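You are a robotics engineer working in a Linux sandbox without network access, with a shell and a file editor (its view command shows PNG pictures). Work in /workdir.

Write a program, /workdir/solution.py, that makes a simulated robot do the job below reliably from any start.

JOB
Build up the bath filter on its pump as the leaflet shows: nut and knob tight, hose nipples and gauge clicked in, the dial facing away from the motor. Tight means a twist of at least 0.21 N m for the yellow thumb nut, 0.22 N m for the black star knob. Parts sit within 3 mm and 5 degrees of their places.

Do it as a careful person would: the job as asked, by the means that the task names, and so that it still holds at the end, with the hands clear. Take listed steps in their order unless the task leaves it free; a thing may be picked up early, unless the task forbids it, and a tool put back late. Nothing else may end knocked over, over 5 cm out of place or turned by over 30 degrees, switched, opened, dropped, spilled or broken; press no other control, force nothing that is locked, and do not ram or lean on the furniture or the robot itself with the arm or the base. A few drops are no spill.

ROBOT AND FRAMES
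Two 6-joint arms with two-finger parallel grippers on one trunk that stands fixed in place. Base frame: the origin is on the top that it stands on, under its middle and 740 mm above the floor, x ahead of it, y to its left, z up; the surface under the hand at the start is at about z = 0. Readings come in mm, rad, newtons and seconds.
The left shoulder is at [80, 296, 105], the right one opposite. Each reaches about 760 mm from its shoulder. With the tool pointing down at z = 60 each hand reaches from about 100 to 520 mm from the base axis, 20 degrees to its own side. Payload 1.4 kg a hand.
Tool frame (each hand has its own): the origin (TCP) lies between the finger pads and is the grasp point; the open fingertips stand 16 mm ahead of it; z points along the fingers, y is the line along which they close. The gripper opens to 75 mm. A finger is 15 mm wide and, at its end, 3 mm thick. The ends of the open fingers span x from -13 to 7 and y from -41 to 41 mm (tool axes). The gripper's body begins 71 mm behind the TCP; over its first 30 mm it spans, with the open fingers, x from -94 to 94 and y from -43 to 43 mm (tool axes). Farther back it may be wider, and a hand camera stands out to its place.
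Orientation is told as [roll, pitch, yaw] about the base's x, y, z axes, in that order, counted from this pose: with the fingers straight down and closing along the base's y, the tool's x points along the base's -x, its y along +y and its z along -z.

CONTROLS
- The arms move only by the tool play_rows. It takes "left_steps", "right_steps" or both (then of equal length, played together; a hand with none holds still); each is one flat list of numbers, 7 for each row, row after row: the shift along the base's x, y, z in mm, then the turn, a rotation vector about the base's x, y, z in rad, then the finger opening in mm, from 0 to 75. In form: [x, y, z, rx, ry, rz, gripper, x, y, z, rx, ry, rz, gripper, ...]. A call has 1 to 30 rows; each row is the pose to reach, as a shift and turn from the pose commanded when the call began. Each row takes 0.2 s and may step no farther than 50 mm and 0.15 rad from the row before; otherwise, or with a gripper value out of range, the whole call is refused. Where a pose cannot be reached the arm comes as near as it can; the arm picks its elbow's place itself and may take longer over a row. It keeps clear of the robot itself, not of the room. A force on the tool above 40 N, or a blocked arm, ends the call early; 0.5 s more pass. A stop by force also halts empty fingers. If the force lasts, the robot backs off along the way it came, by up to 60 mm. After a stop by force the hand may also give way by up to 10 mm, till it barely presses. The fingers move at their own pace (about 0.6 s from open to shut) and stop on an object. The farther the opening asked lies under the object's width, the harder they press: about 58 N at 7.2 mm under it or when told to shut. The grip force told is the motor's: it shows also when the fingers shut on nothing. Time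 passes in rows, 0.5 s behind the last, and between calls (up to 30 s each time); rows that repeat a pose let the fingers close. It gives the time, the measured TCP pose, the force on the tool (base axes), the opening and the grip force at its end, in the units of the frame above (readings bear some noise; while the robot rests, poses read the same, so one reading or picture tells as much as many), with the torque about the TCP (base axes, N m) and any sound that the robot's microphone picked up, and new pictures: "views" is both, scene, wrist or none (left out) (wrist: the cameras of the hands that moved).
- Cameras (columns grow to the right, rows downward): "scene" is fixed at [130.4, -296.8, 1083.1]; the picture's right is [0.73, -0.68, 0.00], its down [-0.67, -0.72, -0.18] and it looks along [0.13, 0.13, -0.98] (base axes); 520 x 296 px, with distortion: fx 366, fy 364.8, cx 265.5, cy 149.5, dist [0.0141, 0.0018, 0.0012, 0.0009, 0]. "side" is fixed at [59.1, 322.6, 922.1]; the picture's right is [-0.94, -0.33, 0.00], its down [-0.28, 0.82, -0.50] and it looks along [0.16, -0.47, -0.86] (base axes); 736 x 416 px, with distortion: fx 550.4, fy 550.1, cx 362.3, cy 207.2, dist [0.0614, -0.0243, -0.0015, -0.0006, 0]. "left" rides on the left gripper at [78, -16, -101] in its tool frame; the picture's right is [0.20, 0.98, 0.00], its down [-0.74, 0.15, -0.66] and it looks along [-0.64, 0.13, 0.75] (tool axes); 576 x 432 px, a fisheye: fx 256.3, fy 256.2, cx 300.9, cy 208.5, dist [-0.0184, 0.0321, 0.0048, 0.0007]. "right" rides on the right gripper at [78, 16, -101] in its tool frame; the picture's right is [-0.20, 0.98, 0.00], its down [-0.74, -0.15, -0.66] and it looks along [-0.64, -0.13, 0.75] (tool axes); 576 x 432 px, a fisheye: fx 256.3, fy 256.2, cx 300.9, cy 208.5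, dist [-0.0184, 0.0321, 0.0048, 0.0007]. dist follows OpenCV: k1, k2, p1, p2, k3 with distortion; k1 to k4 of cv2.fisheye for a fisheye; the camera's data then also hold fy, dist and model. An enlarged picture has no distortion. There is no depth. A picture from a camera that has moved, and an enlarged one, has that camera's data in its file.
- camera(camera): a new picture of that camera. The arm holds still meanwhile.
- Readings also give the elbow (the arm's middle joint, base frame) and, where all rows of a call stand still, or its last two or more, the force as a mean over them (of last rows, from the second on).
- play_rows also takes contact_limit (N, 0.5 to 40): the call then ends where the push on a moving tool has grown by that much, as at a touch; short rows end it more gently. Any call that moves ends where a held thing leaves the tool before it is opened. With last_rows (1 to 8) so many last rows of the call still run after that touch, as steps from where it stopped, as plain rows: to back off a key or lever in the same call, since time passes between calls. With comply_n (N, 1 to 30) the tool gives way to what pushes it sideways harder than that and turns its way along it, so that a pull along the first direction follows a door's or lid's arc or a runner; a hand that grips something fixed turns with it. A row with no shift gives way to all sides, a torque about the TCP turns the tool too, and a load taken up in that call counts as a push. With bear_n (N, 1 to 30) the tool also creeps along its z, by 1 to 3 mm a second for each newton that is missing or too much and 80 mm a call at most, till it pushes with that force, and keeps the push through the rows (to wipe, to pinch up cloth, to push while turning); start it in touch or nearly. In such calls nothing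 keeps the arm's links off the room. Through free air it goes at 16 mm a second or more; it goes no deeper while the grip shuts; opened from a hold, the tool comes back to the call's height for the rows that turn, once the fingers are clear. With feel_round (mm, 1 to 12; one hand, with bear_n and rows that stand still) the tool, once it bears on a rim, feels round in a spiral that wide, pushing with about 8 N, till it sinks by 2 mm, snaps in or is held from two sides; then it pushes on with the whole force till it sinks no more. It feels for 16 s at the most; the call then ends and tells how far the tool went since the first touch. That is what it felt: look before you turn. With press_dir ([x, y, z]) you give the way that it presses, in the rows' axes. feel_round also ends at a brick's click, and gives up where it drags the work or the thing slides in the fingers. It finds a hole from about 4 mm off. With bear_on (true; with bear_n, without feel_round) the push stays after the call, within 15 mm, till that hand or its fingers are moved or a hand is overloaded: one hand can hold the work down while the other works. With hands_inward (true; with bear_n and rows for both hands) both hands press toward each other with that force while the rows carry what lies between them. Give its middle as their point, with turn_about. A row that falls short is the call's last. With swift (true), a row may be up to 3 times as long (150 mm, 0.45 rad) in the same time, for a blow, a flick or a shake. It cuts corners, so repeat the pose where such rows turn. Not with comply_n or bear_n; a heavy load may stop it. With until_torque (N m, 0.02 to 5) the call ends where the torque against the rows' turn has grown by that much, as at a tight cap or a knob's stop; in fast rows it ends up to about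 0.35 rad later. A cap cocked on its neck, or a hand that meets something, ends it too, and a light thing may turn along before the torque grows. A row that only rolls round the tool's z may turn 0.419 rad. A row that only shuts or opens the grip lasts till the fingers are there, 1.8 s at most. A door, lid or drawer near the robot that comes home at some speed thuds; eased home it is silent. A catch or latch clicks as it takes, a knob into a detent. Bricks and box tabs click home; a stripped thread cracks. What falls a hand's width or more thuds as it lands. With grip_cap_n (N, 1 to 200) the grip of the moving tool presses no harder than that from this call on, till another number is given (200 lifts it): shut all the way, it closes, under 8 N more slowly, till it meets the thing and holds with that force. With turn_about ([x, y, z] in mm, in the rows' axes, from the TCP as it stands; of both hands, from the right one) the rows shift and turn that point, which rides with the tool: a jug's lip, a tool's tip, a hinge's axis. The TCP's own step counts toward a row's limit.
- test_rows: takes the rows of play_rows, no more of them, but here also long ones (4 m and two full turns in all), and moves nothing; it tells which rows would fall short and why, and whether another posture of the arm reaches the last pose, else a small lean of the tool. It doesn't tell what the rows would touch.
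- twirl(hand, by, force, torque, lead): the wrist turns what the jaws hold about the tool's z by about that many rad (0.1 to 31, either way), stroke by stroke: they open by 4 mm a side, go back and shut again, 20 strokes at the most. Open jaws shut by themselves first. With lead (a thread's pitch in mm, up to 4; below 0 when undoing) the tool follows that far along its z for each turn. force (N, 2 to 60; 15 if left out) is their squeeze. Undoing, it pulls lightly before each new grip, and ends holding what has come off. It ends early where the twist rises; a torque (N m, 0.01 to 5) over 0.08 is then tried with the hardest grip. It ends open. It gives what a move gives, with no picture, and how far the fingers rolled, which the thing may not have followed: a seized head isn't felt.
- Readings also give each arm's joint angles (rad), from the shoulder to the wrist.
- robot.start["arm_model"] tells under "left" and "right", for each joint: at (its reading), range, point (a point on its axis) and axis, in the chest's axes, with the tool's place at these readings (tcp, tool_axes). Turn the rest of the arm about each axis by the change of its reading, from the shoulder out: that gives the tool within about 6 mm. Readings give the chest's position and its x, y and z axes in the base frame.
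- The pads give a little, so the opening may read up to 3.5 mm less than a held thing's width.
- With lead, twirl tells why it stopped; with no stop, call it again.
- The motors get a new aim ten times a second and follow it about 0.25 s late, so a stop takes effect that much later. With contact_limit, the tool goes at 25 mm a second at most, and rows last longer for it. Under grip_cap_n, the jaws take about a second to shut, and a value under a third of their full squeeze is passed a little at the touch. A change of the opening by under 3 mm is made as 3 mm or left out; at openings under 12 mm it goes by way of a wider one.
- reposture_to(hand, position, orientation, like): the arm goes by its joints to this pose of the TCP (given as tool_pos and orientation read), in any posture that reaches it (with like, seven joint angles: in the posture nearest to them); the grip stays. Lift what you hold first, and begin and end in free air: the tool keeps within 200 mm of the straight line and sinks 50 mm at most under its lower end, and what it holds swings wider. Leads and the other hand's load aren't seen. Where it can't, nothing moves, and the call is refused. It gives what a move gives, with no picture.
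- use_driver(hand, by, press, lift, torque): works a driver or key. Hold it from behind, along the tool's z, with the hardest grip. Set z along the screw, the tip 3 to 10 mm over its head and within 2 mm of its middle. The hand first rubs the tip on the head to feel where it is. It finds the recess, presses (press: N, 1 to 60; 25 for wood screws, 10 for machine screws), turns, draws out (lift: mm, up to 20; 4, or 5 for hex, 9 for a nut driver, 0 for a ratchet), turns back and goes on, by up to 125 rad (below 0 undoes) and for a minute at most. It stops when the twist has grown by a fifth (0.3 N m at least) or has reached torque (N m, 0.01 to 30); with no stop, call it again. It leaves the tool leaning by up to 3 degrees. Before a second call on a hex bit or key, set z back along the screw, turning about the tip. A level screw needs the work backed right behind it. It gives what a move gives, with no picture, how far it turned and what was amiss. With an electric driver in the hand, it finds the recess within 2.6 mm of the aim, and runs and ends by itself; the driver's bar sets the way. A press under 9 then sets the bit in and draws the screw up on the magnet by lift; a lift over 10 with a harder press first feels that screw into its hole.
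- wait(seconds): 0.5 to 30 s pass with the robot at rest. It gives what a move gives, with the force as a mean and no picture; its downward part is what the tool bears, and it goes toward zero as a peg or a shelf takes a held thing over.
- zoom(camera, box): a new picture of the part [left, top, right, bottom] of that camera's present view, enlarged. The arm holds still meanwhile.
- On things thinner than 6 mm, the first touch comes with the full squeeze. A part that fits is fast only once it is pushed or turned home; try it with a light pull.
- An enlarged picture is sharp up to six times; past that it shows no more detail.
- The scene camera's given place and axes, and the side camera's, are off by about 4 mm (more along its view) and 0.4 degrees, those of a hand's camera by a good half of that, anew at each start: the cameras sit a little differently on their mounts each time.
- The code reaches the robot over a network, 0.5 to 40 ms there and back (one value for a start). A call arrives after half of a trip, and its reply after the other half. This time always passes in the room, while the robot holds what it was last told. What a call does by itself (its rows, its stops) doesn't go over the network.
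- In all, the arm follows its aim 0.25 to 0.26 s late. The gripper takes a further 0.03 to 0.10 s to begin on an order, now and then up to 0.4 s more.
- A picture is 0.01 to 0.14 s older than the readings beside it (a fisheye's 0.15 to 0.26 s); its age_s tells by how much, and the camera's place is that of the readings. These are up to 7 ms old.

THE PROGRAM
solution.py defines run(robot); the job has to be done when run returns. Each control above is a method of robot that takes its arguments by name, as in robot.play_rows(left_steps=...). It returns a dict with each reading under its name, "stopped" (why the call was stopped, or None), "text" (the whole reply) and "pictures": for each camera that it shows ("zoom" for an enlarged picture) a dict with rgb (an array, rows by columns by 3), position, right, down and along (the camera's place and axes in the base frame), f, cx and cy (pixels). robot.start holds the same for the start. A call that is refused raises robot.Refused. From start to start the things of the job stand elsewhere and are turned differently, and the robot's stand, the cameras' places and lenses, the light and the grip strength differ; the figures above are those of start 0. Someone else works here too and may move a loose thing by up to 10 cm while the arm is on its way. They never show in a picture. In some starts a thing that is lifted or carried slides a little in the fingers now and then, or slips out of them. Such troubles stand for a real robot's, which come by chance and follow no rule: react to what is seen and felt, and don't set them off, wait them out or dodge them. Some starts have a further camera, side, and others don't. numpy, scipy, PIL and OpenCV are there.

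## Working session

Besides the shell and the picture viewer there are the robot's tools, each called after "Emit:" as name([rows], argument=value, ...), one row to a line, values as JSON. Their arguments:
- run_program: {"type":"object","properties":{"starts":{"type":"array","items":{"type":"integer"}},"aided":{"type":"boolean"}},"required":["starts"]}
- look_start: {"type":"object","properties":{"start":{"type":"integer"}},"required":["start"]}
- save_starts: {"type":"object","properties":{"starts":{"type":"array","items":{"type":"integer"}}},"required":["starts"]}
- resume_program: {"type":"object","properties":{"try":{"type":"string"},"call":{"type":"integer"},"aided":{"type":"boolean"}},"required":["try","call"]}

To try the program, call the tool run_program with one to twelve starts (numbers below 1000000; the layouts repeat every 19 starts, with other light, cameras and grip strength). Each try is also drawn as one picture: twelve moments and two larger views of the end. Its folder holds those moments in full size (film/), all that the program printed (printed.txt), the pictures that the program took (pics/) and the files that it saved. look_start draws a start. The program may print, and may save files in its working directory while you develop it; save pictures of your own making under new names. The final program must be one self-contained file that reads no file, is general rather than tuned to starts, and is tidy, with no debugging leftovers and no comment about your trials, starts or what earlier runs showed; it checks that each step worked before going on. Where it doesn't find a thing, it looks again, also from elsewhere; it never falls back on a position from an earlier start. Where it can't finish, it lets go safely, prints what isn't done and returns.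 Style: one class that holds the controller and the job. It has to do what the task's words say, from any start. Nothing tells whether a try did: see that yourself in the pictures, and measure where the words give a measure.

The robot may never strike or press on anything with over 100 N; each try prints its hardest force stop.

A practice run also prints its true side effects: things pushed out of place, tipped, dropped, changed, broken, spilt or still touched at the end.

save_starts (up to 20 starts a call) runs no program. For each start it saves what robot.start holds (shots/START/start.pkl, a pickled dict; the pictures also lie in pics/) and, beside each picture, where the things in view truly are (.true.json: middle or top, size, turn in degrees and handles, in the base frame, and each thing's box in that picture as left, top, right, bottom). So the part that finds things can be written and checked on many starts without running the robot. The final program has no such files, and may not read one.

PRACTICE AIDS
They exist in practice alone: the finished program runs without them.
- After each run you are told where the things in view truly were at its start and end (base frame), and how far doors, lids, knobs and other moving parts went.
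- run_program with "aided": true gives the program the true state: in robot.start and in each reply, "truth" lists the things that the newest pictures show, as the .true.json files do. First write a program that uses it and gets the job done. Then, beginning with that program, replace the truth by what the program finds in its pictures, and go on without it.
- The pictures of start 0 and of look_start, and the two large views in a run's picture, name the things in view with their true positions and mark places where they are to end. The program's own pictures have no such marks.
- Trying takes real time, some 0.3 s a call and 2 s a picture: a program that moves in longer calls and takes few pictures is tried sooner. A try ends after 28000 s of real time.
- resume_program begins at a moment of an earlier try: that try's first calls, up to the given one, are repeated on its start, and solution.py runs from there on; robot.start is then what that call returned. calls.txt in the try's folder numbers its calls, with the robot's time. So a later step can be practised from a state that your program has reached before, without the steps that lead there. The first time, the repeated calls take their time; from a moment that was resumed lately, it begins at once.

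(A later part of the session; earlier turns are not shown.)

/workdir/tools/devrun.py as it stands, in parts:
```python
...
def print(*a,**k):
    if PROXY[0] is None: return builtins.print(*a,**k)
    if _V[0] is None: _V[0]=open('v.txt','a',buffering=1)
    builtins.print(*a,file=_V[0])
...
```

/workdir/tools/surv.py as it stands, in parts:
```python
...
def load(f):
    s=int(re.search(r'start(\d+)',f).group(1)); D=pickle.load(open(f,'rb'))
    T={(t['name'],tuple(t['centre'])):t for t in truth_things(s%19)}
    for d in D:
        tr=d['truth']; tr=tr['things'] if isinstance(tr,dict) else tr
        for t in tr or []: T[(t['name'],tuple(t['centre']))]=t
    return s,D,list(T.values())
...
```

View /workdir/runs/033_start92/film.png

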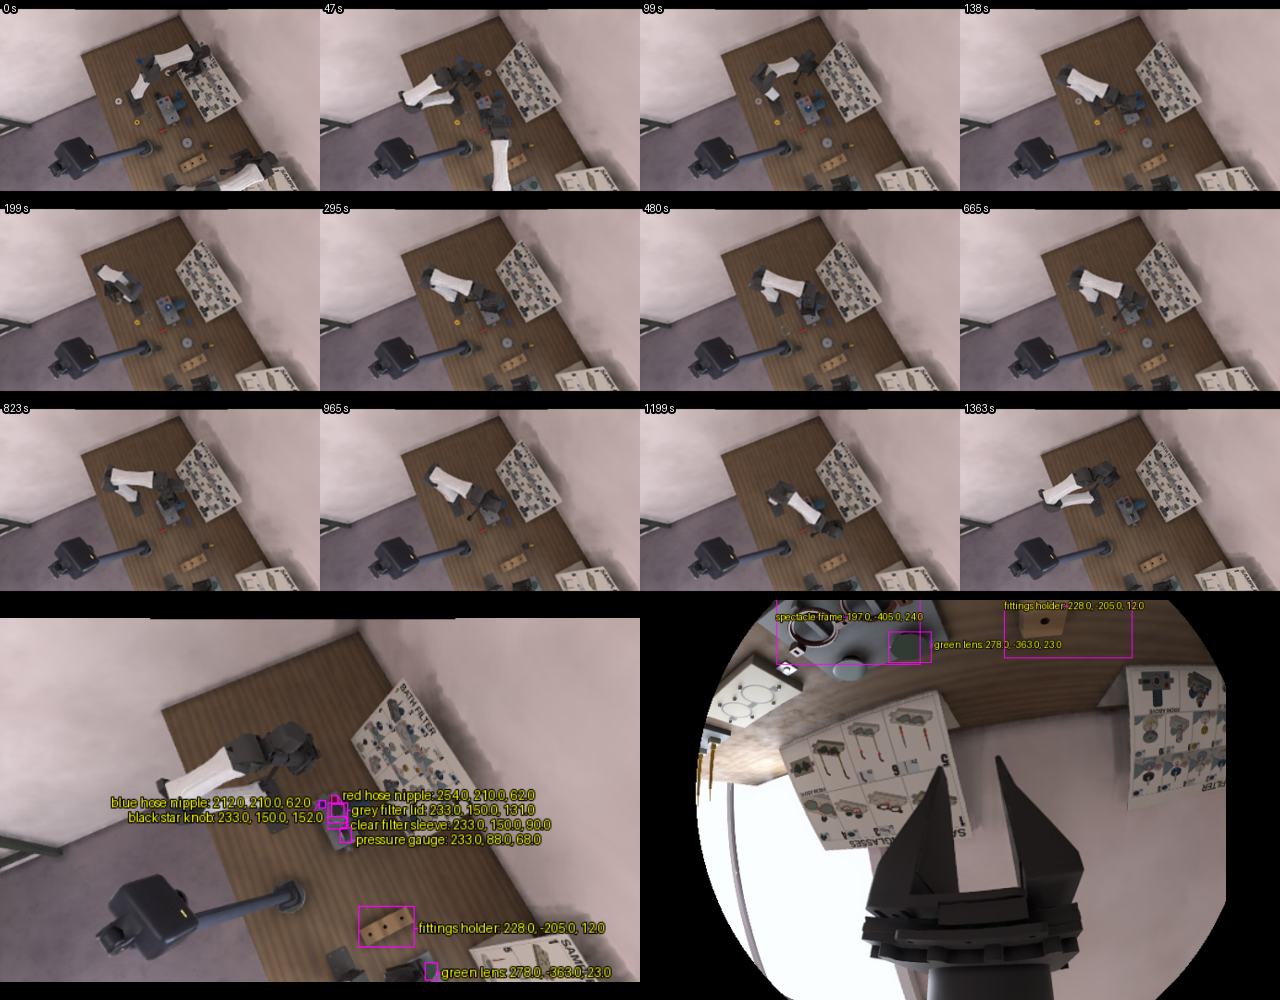

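```bash
cd /workdir; python3 - <<'E'
import json,glob,os
calls=[l.split() for l in open('runs/033_start92/calls.txt')]
pics={}
for f in glob.glob('runs/033_start92/pics/*.json'):
    b=os.path.basename(f); n=int(b[:3]); pics.setdefault(n,[]).append((b,json.load(open(f))))
print(pics[36][0])
for c in calls[185:330]:
    n=int(c[0]); s=' '.join(c)
    if n in pics:
        d=pics[n][0][1]; s+=' '+str([round(x) for x in d['position']])+' '+str([round(x,2) for x in d['along']])
    print(s)
E
```

```text
('036_zoom.json', {'position': [86.9, 213.2, 267.9], 'right': [0.3394, 0.9363, -0.0904], 'down': [0.413, -0.062, 0.9086], 'along': [0.8452, -0.3457, -0.4077], 'f': 530.2, 'cx': 287.4, 'cy': 298.8, 'age_s': 0.202})
186 226.8 s zoom
187 226.9 s zoom
188 226.9 s zoom
189 226.9 s zoom
190 226.9 s zoom [122, 190, 244] [0.86, -0.3, -0.42]
191 226.9 s zoom [122, 190, 244] [0.86, -0.3, -0.42]
192 226.9 s zoom
193 227.0 s zoom
194 227.0 s zoom
195 234.6 s zoom [-28, 302, 167] [-0.12, 0.46, -0.88]
196 234.6 s zoom
197 234.6 s zoom
198 234.6 s zoom
199 234.7 s zoom [-29, 301, 148] [-0.11, 0.46, -0.88]
200 234.7 s zoom
201 234.7 s zoom
202 234.7 s zoom
203 234.7 s zoom
204 234.8 s zoom
205 234.8 s zoom
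206 234.8 s zoom
207 242.3 s test_rows
208 246.6 s play_rows
209 247.2 s test_rows
210 251.9 s play_rows [88, -77, 1167] [0.12, 0.25, -0.96]
211 252.0 s zoom [88, -77, 1167] [0.12, 0.25, -0.96]
212 252.0 s zoom [88, -77, 1167] [0.12, 0.25, -0.96]
213 252.0 s zoom [88, -77, 1167] [0.12, 0.25, -0.96]
214 252.1 s zoom [88, -77, 1167] [0.12, 0.25, -0.96]
215 252.1 s zoom [88, -77, 1167] [0.12, 0.25, -0.96]
216 252.1 s zoom [88, -77, 1167] [0.12, 0.25, -0.96]
217 252.1 s zoom [88, -77, 1167] [0.12, 0.25, -0.96]
218 252.1 s zoom [88, -77, 1167] [0.12, 0.25, -0.96]
219 252.1 s zoom [88, -77, 1167] [0.12, 0.25, -0.96]
220 252.2 s zoom [88, -77, 1167] [0.12, 0.25, -0.96]
221 252.2 s zoom [88, -77, 1167] [0.12, 0.25, -0.96]
222 252.2 s zoom [88, -77, 1167] [0.12, 0.25, -0.96]
223 259.2 s test_rows
224 263.9 s play_rows [88, -77, 1167] [0.12, 0.25, -0.96]
225 264.1 s test_rows [88, -77, 1167] [0.12, 0.25, -0.96]
226 270.7 s play_rows [88, -77, 1167] [0.12, 0.25, -0.96]
227 273.4 s play_rows [88, -77, 1167] [0.12, 0.25, -0.96]
228 273.4 s zoom [88, -77, 1167] [0.12, 0.25, -0.96]
229 273.6 s test_rows [88, -77, 1167] [0.12, 0.25, -0.96]
230 275.0 s play_rows [88, -77, 1167] [0.12, 0.25, -0.96]
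231 275.0 s zoom [88, -77, 1167] [0.12, 0.25, -0.96]
232 275.2 s test_rows [88, -77, 1167] [0.12, 0.25, -0.96]
233 276.3 s play_rows [88, -77, 1167] [0.12, 0.25, -0.96]
234 278.6 s play_rows [88, -77, 1167] [0.12, 0.25, -0.96]
235 279.6 s play_rows
236 279.9 s test_rows
237 286.4 s play_rows
238 288.4 s play_rows
239 288.4 s zoom
240 288.5 s zoom [88, -77, 1167] [0.12, 0.25, -0.96]
241 289.8 s play_rows [88, -77, 1167] [0.12, 0.25, -0.96]
242 290.9 s play_rows [88, -77, 1167] [0.12, 0.25, -0.96]
243 290.9 s zoom [88, -77, 1167] [0.12, 0.25, -0.96]
244 291.1 s zoom [88, -77, 1167] [0.12, 0.25, -0.96]
245 294.5 s play_rows [88, -77, 1167] [0.12, 0.25, -0.96]
246 295.7 s play_rows [88, -77, 1167] [0.12, 0.25, -0.96]
247 297.4 s play_rows [88, -77, 1167] [0.12, 0.25, -0.96]
248 297.4 s zoom [88, -77, 1167] [0.12, 0.25, -0.96]
249 297.6 s zoom [88, -77, 1167] [0.12, 0.25, -0.96]
250 300.0 s test_rows [88, -77, 1167] [0.12, 0.25, -0.96]
251 300.3 s test_rows [88, -77, 1167] [0.12, 0.25, -0.96]
252 301.9 s test_rows
253 302.9 s test_rows
254 303.4 s test_rows
255 304.5 s test_rows
256 305.7 s test_rows
257 306.1 s test_rows
258 307.3 s test_rows [168, 381, 110] [-0.31, 0.86, -0.41]
259 308.0 s test_rows
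260 308.6 s test_rows
261 310.0 s test_rows [168, 383, 90] [-0.31, 0.86, -0.41]
262 311.1 s test_rows
263 316.4 s play_rows
264 317.3 s play_rows
265 317.6 s test_rows
266 324.1 s play_rows
267 324.1 s zoom
268 324.2 s zoom
269 324.2 s zoom
270 324.2 s zoom [133, 210, 250] [0.77, -0.47, -0.42]
271 324.2 s zoom [133, 210, 250] [0.77, -0.47, -0.42]
272 324.2 s zoom
273 324.3 s zoom
274 324.3 s zoom [132, 210, 236] [0.78, -0.48, -0.4]
275 324.3 s zoom [132, 210, 236] [0.78, -0.48, -0.4]
276 324.3 s zoom
277 324.4 s zoom
278 324.4 s zoom
279 338.5 s test_rows
280 338.9 s test_rows [132, 208, 242] [0.78, -0.48, -0.4]
281 341.2 s test_rows [132, 208, 242] [0.78, -0.48, -0.4]
282 343.5 s test_rows
283 344.0 s test_rows
284 345.3 s test_rows
285 348.6 s test_rows
286 348.9 s test_rows
287 349.8 s test_rows
288 350.5 s test_rows
289 350.9 s test_rows
290 351.5 s test_rows
291 354.8 s test_rows
292 360.9 s play_rows
293 364.2 s play_rows
294 364.2 s zoom
295 364.5 s test_rows
296 365.9 s play_rows
297 365.9 s zoom
298 366.1 s test_rows
299 367.4 s play_rows
300 369.6 s play_rows [88, -77, 1167] [0.12, 0.25, -0.96]
301 370.5 s play_rows [88, -77, 1167] [0.12, 0.25, -0.96]
302 375.9 s test_rows [88, -77, 1167] [0.12, 0.25, -0.96]
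303 377.2 s test_rows [88, -77, 1167] [0.12, 0.25, -0.96]
304 380.5 s test_rows [88, -77, 1167] [0.12, 0.25, -0.96]
305 380.6 s test_rows [88, -77, 1167] [0.12, 0.25, -0.96]
306 383.7 s play_rows [88, -77, 1167] [0.12, 0.25, -0.96]
307 387.4 s test_rows [88, -77, 1167] [0.12, 0.25, -0.96]
308 389.2 s test_rows [88, -77, 1167] [0.12, 0.25, -0.96]
309 394.7 s test_rows [88, -77, 1167] [0.12, 0.25, -0.96]
310 395.7 s play_rows [88, -77, 1167] [0.12, 0.25, -0.96]
311 398.4 s test_rows [88, -77, 1167] [0.12, 0.25, -0.96]
312 405.1 s play_rows
313 411.1 s play_rows
314 412.6 s play_rows
315 413.9 s play_rows
316 415.2 s play_rows
317 415.4 s test_rows
318 420.9 s play_rows
319 421.1 s test_rows
320 424.2 s play_rows
321 424.2 s zoom
322 424.2 s zoom
323 424.2 s zoom
324 424.3 s zoom
325 424.3 s zoom
326 424.3 s zoom
327 424.3 s zoom
328 424.3 s zoom
329 424.4 s zoom [62, 181, 174] [-0.45, -0.18, -0.87]
330 424.4 s zoom
```

```bash
cd /workdir; wc -l dev/p*.py; grep -n "def " dev/p3*.py dev/p2*.py | cut -c1-150
```

```text
   190 dev/p1_math.py
   271 dev/p2_vision.py
   174 dev/p3_shapes.py
   171 dev/p4_kinds.py
   174 dev/p4b_find.py
   456 dev/p5_builder.py
   149 dev/p6_plan.py
   217 dev/p7_survey.py
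   276 dev/p8_handle.py
    69 dev/p9_job.py
  2147 total
dev/p3_shapes.py:22:def edges_of(kind):
dev/p3_shapes.py:39:def finger_corners(side, opening):
dev/p3_shapes.py:46:def finger_edges(opening):
dev/p3_shapes.py:52:def hand_hulls(opening):
dev/p3_shapes.py:62:def hand_probes(opening, camera):
dev/p3_shapes.py:75:def link_probes(points):
dev/p3_shapes.py:82:def shape_probes(kind):
dev/p3_shapes.py:89:def block(frame, low, high, rounding=0.0):
dev/p3_shapes.py:94:def post(frame, radius, low, high):
dev/p3_shapes.py:98:def shape_solids(kind, frame, margin=0.0):
dev/p3_shapes.py:104:def solid_corners(solid):
dev/p3_shapes.py:111:def packed(solids):
dev/p3_shapes.py:115:def gaps(solids, probes):
dev/p3_shapes.py:125:def blocked(solids, eye, points):
dev/p3_shapes.py:138:def screens(solids):
dev/p3_shapes.py:143:def pump_solids(pump):
dev/p3_shapes.py:153:def bench_solids(pump):
dev/p3_shapes.py:161:def stand_solids(feet, mast=260):
dev/p3_shapes.py:168:def leaflet_solids(frame):
dev/p2_vision.py:5:def camera_pose(picture):
dev/p2_vision.py:10:def project(lens, camera, points):
dev/p2_vision.py:29:def sample(image, pixels):
dev/p2_vision.py:38:def within(image, pixels, margin=2):
dev/p2_vision.py:43:def tones(rgb, blur=1.0):
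dev/p2_vision.py:51:def piece(profile, frame=np.eye(4), bore=(), rings=(), lobes=0, depth=0.0, clear=False):
dev/p2_vision.py:56:def bevelled(low, high, radius, bevel):
dev/p2_vision.py:60:def ring(centre, radius, count, lobes=0, depth=0.0):
dev/p2_vision.py:68:def line(start, end, count):
dev/p2_vision.py:74:def moved_edges(frame, edges):
dev/p2_vision.py:78:def inside(pieces, points):
dev/p2_vision.py:91:def outline(pieces, eye):
dev/p2_vision.py:115:def hull_points(pieces):
dev/p2_vision.py:123:def cover(view, solids, margin=1.5):
dev/p2_vision.py:136:def seen_edges(view, shape, frame):
dev/p2_vision.py:147:def nearest_edges(view, pixels, normals, reach):
dev/p2_vision.py:162:def best_shift(view, pixels, normals, reach):
dev/p2_vision.py:180:def fit(view, shape, guess, spread, search=0.0, reach=2.5, start=np.zeros(6)):
dev/p2_vision.py:222:def merit(found):
dev/p2_vision.py:226:def best_fit(view, shape, guess, spread, search, enough, tries, reach=2.5):
dev/p2_vision.py:239:def make_view(picture, camera):
dev/p2_vision.py:246:def plan_view(shots, low, high):
dev/p2_vision.py:262:def unproject(view, pixel, height):
dev/p2_vision.py:268:def peaks(score, least, apart, most=40):
```

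```bash
cd /workdir; cat dev/p3_shapes.py dev/p6_plan.py
```

```text
# The parts stand upright as they are fitted, with the foot at the origin.

DIAL = 46.3
PLUG_LENGTH = 15.1
PLUG = piece([(0, 3.75), (1.6, 5.0), (PLUG_LENGTH, 5.0)])
SHAPES = {
    "disc": [piece(bevelled(0, 8.05, 23, 0.55), bore=bevelled(0, 8.05, 6.47, -0.85))],
    "nut": [piece(bevelled(0, 13.9, 15.8, 0.55), bore=bevelled(0, 13.9, 6.35, -0.85))],
    "sleeve": [piece([(0, 29.6), (80, 29.6)], bore=[(0, 27), (80, 27)], clear=True)],
    "lid": [piece([(0, 23), (6, 26)]), piece([(5.95, 29.5), (13, 29.5), (14, 28.45)], bore=[(14, 5.05)])],
    "knob": [piece([(0, 8.9), (17.3, 8.9)]), piece([(17.3, 16.93), (27, 16.93), (28.2, 16.05)], lobes=6, depth=1.47)],
    "nipple": [PLUG, piece([(PLUG_LENGTH, 9.5), (29.2, 9.5)]), piece([(29.2, 4.85), (33.45, 4.85)]),
               piece([(33.45, 6.22), (40.5, 4.8)]), piece([(40.5, 6.22), (47.5, 4.8)]),
               piece([(47.5, 6.22), (54, 4.86)], rings=[(54, 3.48)])],
    "gauge": [PLUG, piece([(PLUG_LENGTH, 7.5), (27.7, 7.5)]),
              piece([(-9.9, 20), (9.9, 20)], pose(DIAL * UP, rotation([0, np.pi / 2, 0])), rings=[(9.9, 18)])],
}


def edges_of(kind):
    return lambda eye: outline(SHAPES[kind], eye)


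# The pump's frame has its origin under the rod, x toward the motor and y toward the two rings.

DECK = 50.0
ROD_TOP = 152.5
PORTS = {"red nipple": (21, 60), "blue nipple": (-21, 60), "gauge": (0, -61.9)}
DECK_CORNERS = [(-42.9, -85.8, DECK), (42.9, -85.8, DECK), (42.9, 82, DECK), (-42.9, 82, DECK)]
DECK_EDGES = np.vstack([ring((*port, DECK), 5.07, 20) for port in PORTS.values()]
                       + [ring((side, 60, DECK + 0.15), 12.8, 40) for side in (-21, 21)]
                       + [line(DECK_CORNERS[k - 1], DECK_CORNERS[k], 30) for k in range(4)])


# The hand, in its tool frame

def finger_corners(side, opening):
    """The tip, the outer near edge, the inner near edge's end and the inner far edge."""
    corners = np.array([(7, -0.1, 16), (7, 2.85, 16), (7, 7.65, -10.9), (7, 19.85, -40), (7, 2.6, -40),
                        (-4.8, -0.1, 16), (-36.1, 1.15, -20)])
    return (corners + (0, opening / 2, 0)) * (1, side, 1)


def finger_edges(opening):
    spans = ((0, 1, 3), (1, 2, 20), (2, 3, 14), (5, 0, 8), (5, 6, 20))
    return np.vstack([line(*finger_corners(side, opening)[[a, b]], count)
                      for side in (-1, 1) for a, b, count in spans])


def hand_hulls(opening):
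    """Convex solids that together hide what the hand hides."""
    hulls = [np.array([(x, y, z) for x in (-94, 8) for y in (-60, 0, 60) for z in (-58, -90)])]
    for side in (-1, 1):
        corners = finger_corners(side, opening)
        base = (np.array([(7, 2, -60), (7, 26, -60), (-94, 2, -56), (-94, 20, -56)]) + (0, opening / 2, 0))
        hulls += [corners[[0, 1, 2, 4, 5, 6]], np.vstack([corners[[2, 3, 4, 6]], base * (1, side, 1)])]
    return hulls


def hand_probes(opening, camera):
    """Balls (x, y, z, radius) that fill the hand. The fingertips may come nearer to things."""
    probes = []
    for z, far, thick, radius in ((16, -4.8, 2.9, -5), (8, -12, 4.3, -5), (0, -19, 5.7, -4.5), (-10, -27, 7.5, -4.5),
                                  (-22, -38, 12, -4), (-36, -55, 18, -3.5), (-52, -92, 23, -2)):
        for x in np.linspace(far, 7, int(2 + (7 - far) / 11)):
            probes += [(x, side * (opening / 2 + y), z, radius) for side in (-1, 1) for y in (0, thick)]
    probes += [(x, y, -73, 7) for x in np.linspace(-86, 0, 9) for y in np.linspace(-36, 36, 7)]
    probes += [(-44, 0, -115, 32), (-44, 0, -170, 38), (*(camera + (7, 0, -8)), 18)]
    probes += [(*point, 9) for point in np.linspace((-10, 0, -123), camera + (0, 0, -12), 7)]
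    return np.array(probes, float)


def link_probes(points):
    """Balls that fill the upper arm, the forearm and the wrist, from the joints' points."""
    spans = ((1, 2, 6, 48), (2, 3, 6, 45), (3, 4, 2, 42))
    return np.vstack([np.c_[np.linspace(points[a], points[b], count + 1)[1:], np.full(count, radius)]
                      for a, b, count, radius in spans])


def shape_probes(kind):
    points = np.vstack(hull_points(SHAPES[kind]))
    return np.c_[points, np.full(len(points), -6.0)]


# Solids that the arms keep clear of: boxes whose upright edges may be rounded

def block(frame, low, high, rounding=0.0):
    low, high = np.array(low, float), np.array(high, float)
    return invert(frame @ pose((low + high) / 2)), (high - low) / 2, rounding


def post(frame, radius, low, high):
    return block(frame, (-radius, -radius, low), (radius, radius, high), radius)


def shape_solids(kind, frame, margin=0.0):
    pieces = SHAPES[kind][:2] + [piece([(29, 6), (54, 6)])] if kind == "nipple" else SHAPES[kind]
    return [post(frame @ part.frame, part.profile[:, 1].max() + part.depth + margin,
                 part.profile[0, 0] - margin, part.profile[-1, 0] + margin) for part in pieces]


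def solid_corners(solid):
    frame, half, rounding = solid
    rim = ring(UP * 0, rounding, 16)[:, :3]
    return carry(invert(frame), np.vstack([(rim + np.sign(rim + 1e-9 * ring(UP * 0, 1, 16)[:, :3]) * (half - rounding))
                                           * (1, 1, 0) + UP * side * half for side in (-1, 1)]))


def packed(solids):
    return tuple(np.array(column) for column in zip(*solids))


def gaps(solids, probes):
    """The least gap between the balls and each of the packed solids."""
    frames, halves, roundings = solids
    local = np.abs(frames[:, :3, :3] @ probes[:, :3].T + frames[:, :3, 3:]) - halves[..., None]
    x, y, z = local[:, 0] + roundings[:, None], local[:, 1] + roundings[:, None], local[:, 2]
    side = np.hypot(np.maximum(x, 0), np.maximum(y, 0)) + np.minimum(np.maximum(x, y), 0) - roundings[:, None]
    gap = np.hypot(np.maximum(side, 0), np.maximum(z, 0)) + np.minimum(np.maximum(side, z), 0)
    return (gap - probes[:, 3]).min(1)


def blocked(solids, eye, points):
    """Which of the points the packed solids hide from the eye."""
    frames, halves, roundings = solids
    start = (frames[:, :3, :3] @ eye + frames[:, :3, 3])[..., None]
    way = frames[:, :3, :3] @ (points - eye).T + 1e-9
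    depth = np.abs(halves[..., None] / way)
    enter, leave = np.maximum((-start / way - depth).max(1), 0), np.minimum((-start / way + depth).min(1), 1)
    nearest = np.clip(-(start * way)[:, :2].sum(1) / (way[:, :2] ** 2).sum(1), enter, leave)
    radius = np.hypot(*(halves[:, :2].T - roundings)) + roundings
    passing = np.linalg.norm((start + nearest[:, None] * way)[:, :2], axis=1)
    return ((enter < leave) & (passing < radius[:, None])).any(0)


def screens(solids):
    """Solids as they hide things: a little wider than they are, and a little lower than what stands on them."""
    return packed([(frame, half + (1, 1, -1), rounding + (rounding > 0)) for frame, half, rounding in solids])


def pump_solids(pump):
    motor = pump @ pose((0, 0, 30), rotation([0, np.pi / 2, 0]))
    return [block(pump, (-43, -86, -9), (43, 82, DECK)), post(motor, 29.5, 43, 120),
            block(pump, (-12, -104, -9), (12, 100, 8)), post(pump, 26, 0, 56),
            post(pump, 6, 0, 121), post(pump, 4, 0, ROD_TOP)]


BENCH = [(-380, -600, 0), (400, -600, 0), (400, 640, 0), (-380, 640, 0)]


def bench_solids(pump):
    """The bench, the walls behind and beside it and what stands at the next work place."""
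    return [block(np.eye(4), (-2000, -2000, -500), (2000, 2000, 0)),
            block(pump, (400, -2000, -500), (900, 2000, 2000)), block(pump, (-2000, 638, -500), (2000, 900, 2000)),
            block(pump, (-90, -385, -9), (80, -325, 26)), block(pump, (-90, -900, -9), (95, -465, 45)),
            block(pump, (160, -1000, -9), (400, -500, 275))]


def stand_solids(feet, mast=260):
    solids = [post(np.eye(4), 54, -9, 110), post(np.eye(4), 30, 0, mast)]
    for foot in feet.values():
        solids += [block(pose(foot), (-37, -102, -9), (37, 102, 10)), post(pose(foot), 55, 0, 150)]
    return solids


def leaflet_solids(frame):
    """Its frame stands on the middle of the sheet's lower edge, with x pointing behind the sheet."""
    return [block(frame @ pose(axes=rotation([0, LEAFLET_LEAN, 0])), (-2, -213, -20), (40, 213, 310)),
            block(frame, (150, -213, -9), (195, 213, 268))]


LEAFLET_LEAN = 29 * DEG

    # Planning

    def plan_pick(self, hand, kind, frame, way, solids):
        """The cost and the turn about the vertical at which a part is easiest to see and take at a place."""
        turns = (0.0,) if kind in FITTINGS else TURNS
        runs = [[holding(frame, way.grip, turn, rise) for rise in (0, hover(kind))] for turn in turns]
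        hidden = self.unseen(hand, [run[1] for run in runs], kind, frame, solids)
        cost, best = self.easiest(hand, runs, self.probes(hand, way.gape), solids, 6 * hidden)
        return cost, turns[best]

    def plan_fit(self, hand, step, way, solids):
        """The cost and the turn about the vertical at which a part is easiest to bring to its seat."""
        lowest = max(76 - step.seat[2], 0) if step.kind == "disc" else 0
        turns = FINE_TURNS if step.kind in FITTINGS else TURNS
        runs = [[holding(self.pump @ pose(step.seat), way.grip, turn, rise) for rise in (lowest, entry(step) + 14)]
                for turn in turns]
        askew = np.abs(turns - np.pi) * (step.kind == "gauge")
        cost, best = self.easiest(hand, runs, self.probes(hand, way.gape), solids, askew)
        return cost, turns[best]

    def neighbours(self, part):
        """All that stands on the bench beside a part."""
        return packed(stand_solids(self.foot) + bench_solids(self.pump)[1:] + pump_solids(self.pump)
                      + ([] if self.leaflet is None else leaflet_solids(self.leaflet))
                      + [solid for other in self.loose() if other is not part
                         for solid in shape_solids(other.kind, other.pose)])

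    def spots(self, part, centre):
        """Free places on the bench for a part, those near a point first."""
        solids = self.neighbours(part)
        room = np.array([gaps(solids, np.r_[place + 8 * UP, SIZE[part.kind]][None]).min() for place in SPOTS])
        on_bench = (np.abs(carry(invert(self.pump), SPOTS)[:, :2]) < (320, 540)).all(1)
        order = np.argsort(np.linalg.norm(SPOTS - centre, axis=1) - 3 * np.minimum(room, 45))
        return [SPOTS[k] for k in order if room[k] > 15 and on_bench[k] and self.bare[k]]

    def takes(self, part, frame, options):
        """The plans to take a part at a place, the cheapest first, from options of (cost, hand, grasp)."""
        solids, plans = {hand: self.solids(hand, part, folded=True) for hand in HANDS}, []
        for cost, hand, way in options:
            more, turn = self.plan_pick(hand, part.kind, frame, way, solids[hand])
            if more < np.inf:
                plans.append(SimpleNamespace(cost=cost + more, part=part, hand=hand, way=way, turn=turn, spot=None))
        return sorted(plans, key=lambda each: each.cost)

    def ferries(self, part, ways, onward, headings):
        """Plans to lay a part down at a place from which one of the `onward` options can take it."""
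        picks = self.takes(part, levelled(part), [(3.0, hand, way) for hand in HANDS for way in ways])[:8]
        solids, plans = {hand: self.solids(hand, part, folded=True) for hand in HANDS}, []
        foot = self.foot[min(onward, key=first)[1]]
        reach = 520 if picks and picks[0].way.lean > 45 else 370
        for count, place in enumerate(self.spots(part, foot + reach * unit((middle(part) - foot) * (1, 1, 0)))[:50]):
            if not picks or count >= 6 and len(plans) >= 4:
                break
            for turn in headings if part.kind in FITTINGS else (0,):
                spot = resting(part.kind, *place[:2], bearing(place - foot) + turn * DEG)
                for then in self.takes(part, spot, onward)[:1]:
                    for pick in picks:
                        cost = self.plan_pick(pick.hand, part.kind, spot, pick.way, solids[pick.hand])[0]
                        if cost < np.inf:
                            plans.append(SimpleNamespace(**vars(pick) | {"cost": pick.cost + cost + then.cost,
                                                                         "spot": spot}))
        return plans

    def plan(self, step, parts):
        """Which part to take, and how; with a `spot` where it first has to be laid down anew."""
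        kind = step.kind
        fits = [(self.plan_fit(hand, step, way, self.solids(hand, folded=True))[0], hand, way)
                for hand in HANDS for way in TO_FIT[kind]]
        fits = [each for each in fits if each[0] < np.inf]
        if not fits:
            raise RuntimeError(f"no arm can get to the place of the {step.name}")
        least, fitter, _ = min(fits, key=first)
        plans = [plan for part in parts for plan in self.takes(part, levelled(part), fits)]
        relay = [(least + 20, fitter, way) for way in TO_CARRY[kind][::2]]
        for enough, ways, onward, headings in ((10, TO_CARRY[kind], fits, (0, -35, 35, -70, 70)),
                                               (22, TO_FREE[kind], fits, (0, -35, 35, -70, 70)),
                                               (99, TO_CARRY[kind] + TO_FREE[kind], relay, range(0, 360, 30))):
            if not any(plan.cost < least + enough for plan in plans):
                plans += [plan for part in parts for plan in self.ferries(part, ways, onward, headings)]
        for plan in plans:
            plan.cost -= least
        return min(plans, key=lambda each: each.cost, default=None)

    def outlets(self, part):
        """The free shifts along the bench that give a part more room or an easier reach, each with its gain."""
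        solids, points = self.neighbours(part), carry(levelled(part), shape_probes(part.kind)[:, :3])
        for way in map(heading, TURNS[::2]):
            shifts = np.outer(np.arange(0, 91, 15), way)
            room = np.array([gaps(solids, np.c_[points + shift, 0 * points[:, 0]]).min() for shift in shifts])
            reach = np.min([np.linalg.norm(middle(part) + shifts - foot, axis=1) for foot in self.foot.values()], 0)
            ease = np.minimum(room, 45) / 2 - np.abs(reach - np.clip(reach, 220, 500)) / 3
            for k in (3, 4, 6):
                if room[:k + 1].min() > min(room[0], 8) - 1 and ease[k] > ease[0] + 2:
                    yield ease[k] - ease[0], shifts[k]

    def plan_drag(self, part):
        """How the shut fingertips can slide a flat part out of a tight or far place, or None.

        They either press on its top, or reach over it and rake it by its far edge.
        """
        top = carry(levelled(part), UP * ANCHOR.get(part.kind, 0)) * (1, 1, 0) + UP * HEIGHT[part.kind]
        (ahead, behind), plans = DRAG_AT[part.kind], []
        for hand in HANDS:
            probes, solids = self.probes(hand, 0), self.solids(hand, part, folded=True)
            for gain, shift in self.outlets(part):
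                ways = [22 * UP + 15 * unit(shift), *np.linspace(0, shift, 7), shift + 35 * UP]
                for rakes, point, yaw, choice in ((False, top + ahead * unit(shift), top - self.foot[hand], PRESSING),
                                                  (True, top - behind * unit(shift) - 6 * UP, -shift, RAKING)):
                    tools = [touching(point, axes) for axes in rotation(UP * bearing(yaw)) @ choice]
                    runs = [[shifted(tool, way) for way in ways] for tool in tools if self.strain(hand, tool) < np.inf]
                    cost, best = self.easiest(hand, runs, probes, solids)
                    if cost < np.inf:
                        plans.append(SimpleNamespace(cost=cost / 2 - gain, hand=hand, run=runs[best], shift=shift,
                                                     rakes=rakes))
        plans = sorted(plans, key=lambda each: each.cost)[:8]
        for plan in plans:
            options = [(0.0, plan.hand, way) for way in TO_FREE[part.kind]]
            picks = self.takes(part, shifted(levelled(part), plan.shift), options)
            plan.cost += min([pick.cost for pick in picks] + [30]) / 2
        return min(plans, key=lambda each: each.cost, default=None)

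    def plan_turn(self, step, part, wanted):
        """How to take hold of a part that stands in its place, and how much of a wanted turn that allows."""
        seat, count = carry(self.pump, step.seat), round(abs(wanted) / (5 * DEG))
        yaws = bearing(part.pose[:3, 0]) + np.copysign(5 * DEG, wanted) * np.arange(72)
        shortfall = np.arange(count, -1, -1) * (1.0 if step.kind == "gauge" else 0.4)
        shortfall[:min(count, 3)] = np.inf
        plans = []
        for hand in HANDS:
            solids = self.solids(hand, part, folded=True)
            for rank, (width, tips, lean, starts) in enumerate(TO_TURN[step.kind]):
                by_rim, probes = starts == (0, 180), self.probes(hand, width + 10)
                if by_rim and count < 3:
                    continue
                runs = [[pinch(seat, seat[2] + tips + rise, yaw, lean * DEG) for rise in (0, 24)] for yaw in yaws]
                costs = np.array([self.easiest(hand, [run], probes, solids)[0] for run in runs])
                costs += 8 * self.unseen(hand, [run[1] for run in runs], step.kind, pose(seat), solids)
                for start in np.array(starts or range(0, 360, 5)) // 5:
                    along = np.maximum.accumulate(np.roll(costs, -start)[:count + 1]) + shortfall
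                    plans.append(SimpleNamespace(
                        cost=along.min() + 0.5 * rank, hand=hand,
                        width=width, tips=tips, lean=lean * DEG, yaw=yaws[start],
                        turn=wanted * along.argmin() / count if count else wanted,
                        last=along.argmin() == count and not by_rim))
        best = min(plans, key=lambda each: each.cost)
        if best.cost == np.inf:
            raise RuntimeError(f"no hand can get at the {step.name} in its place")
        return best
```

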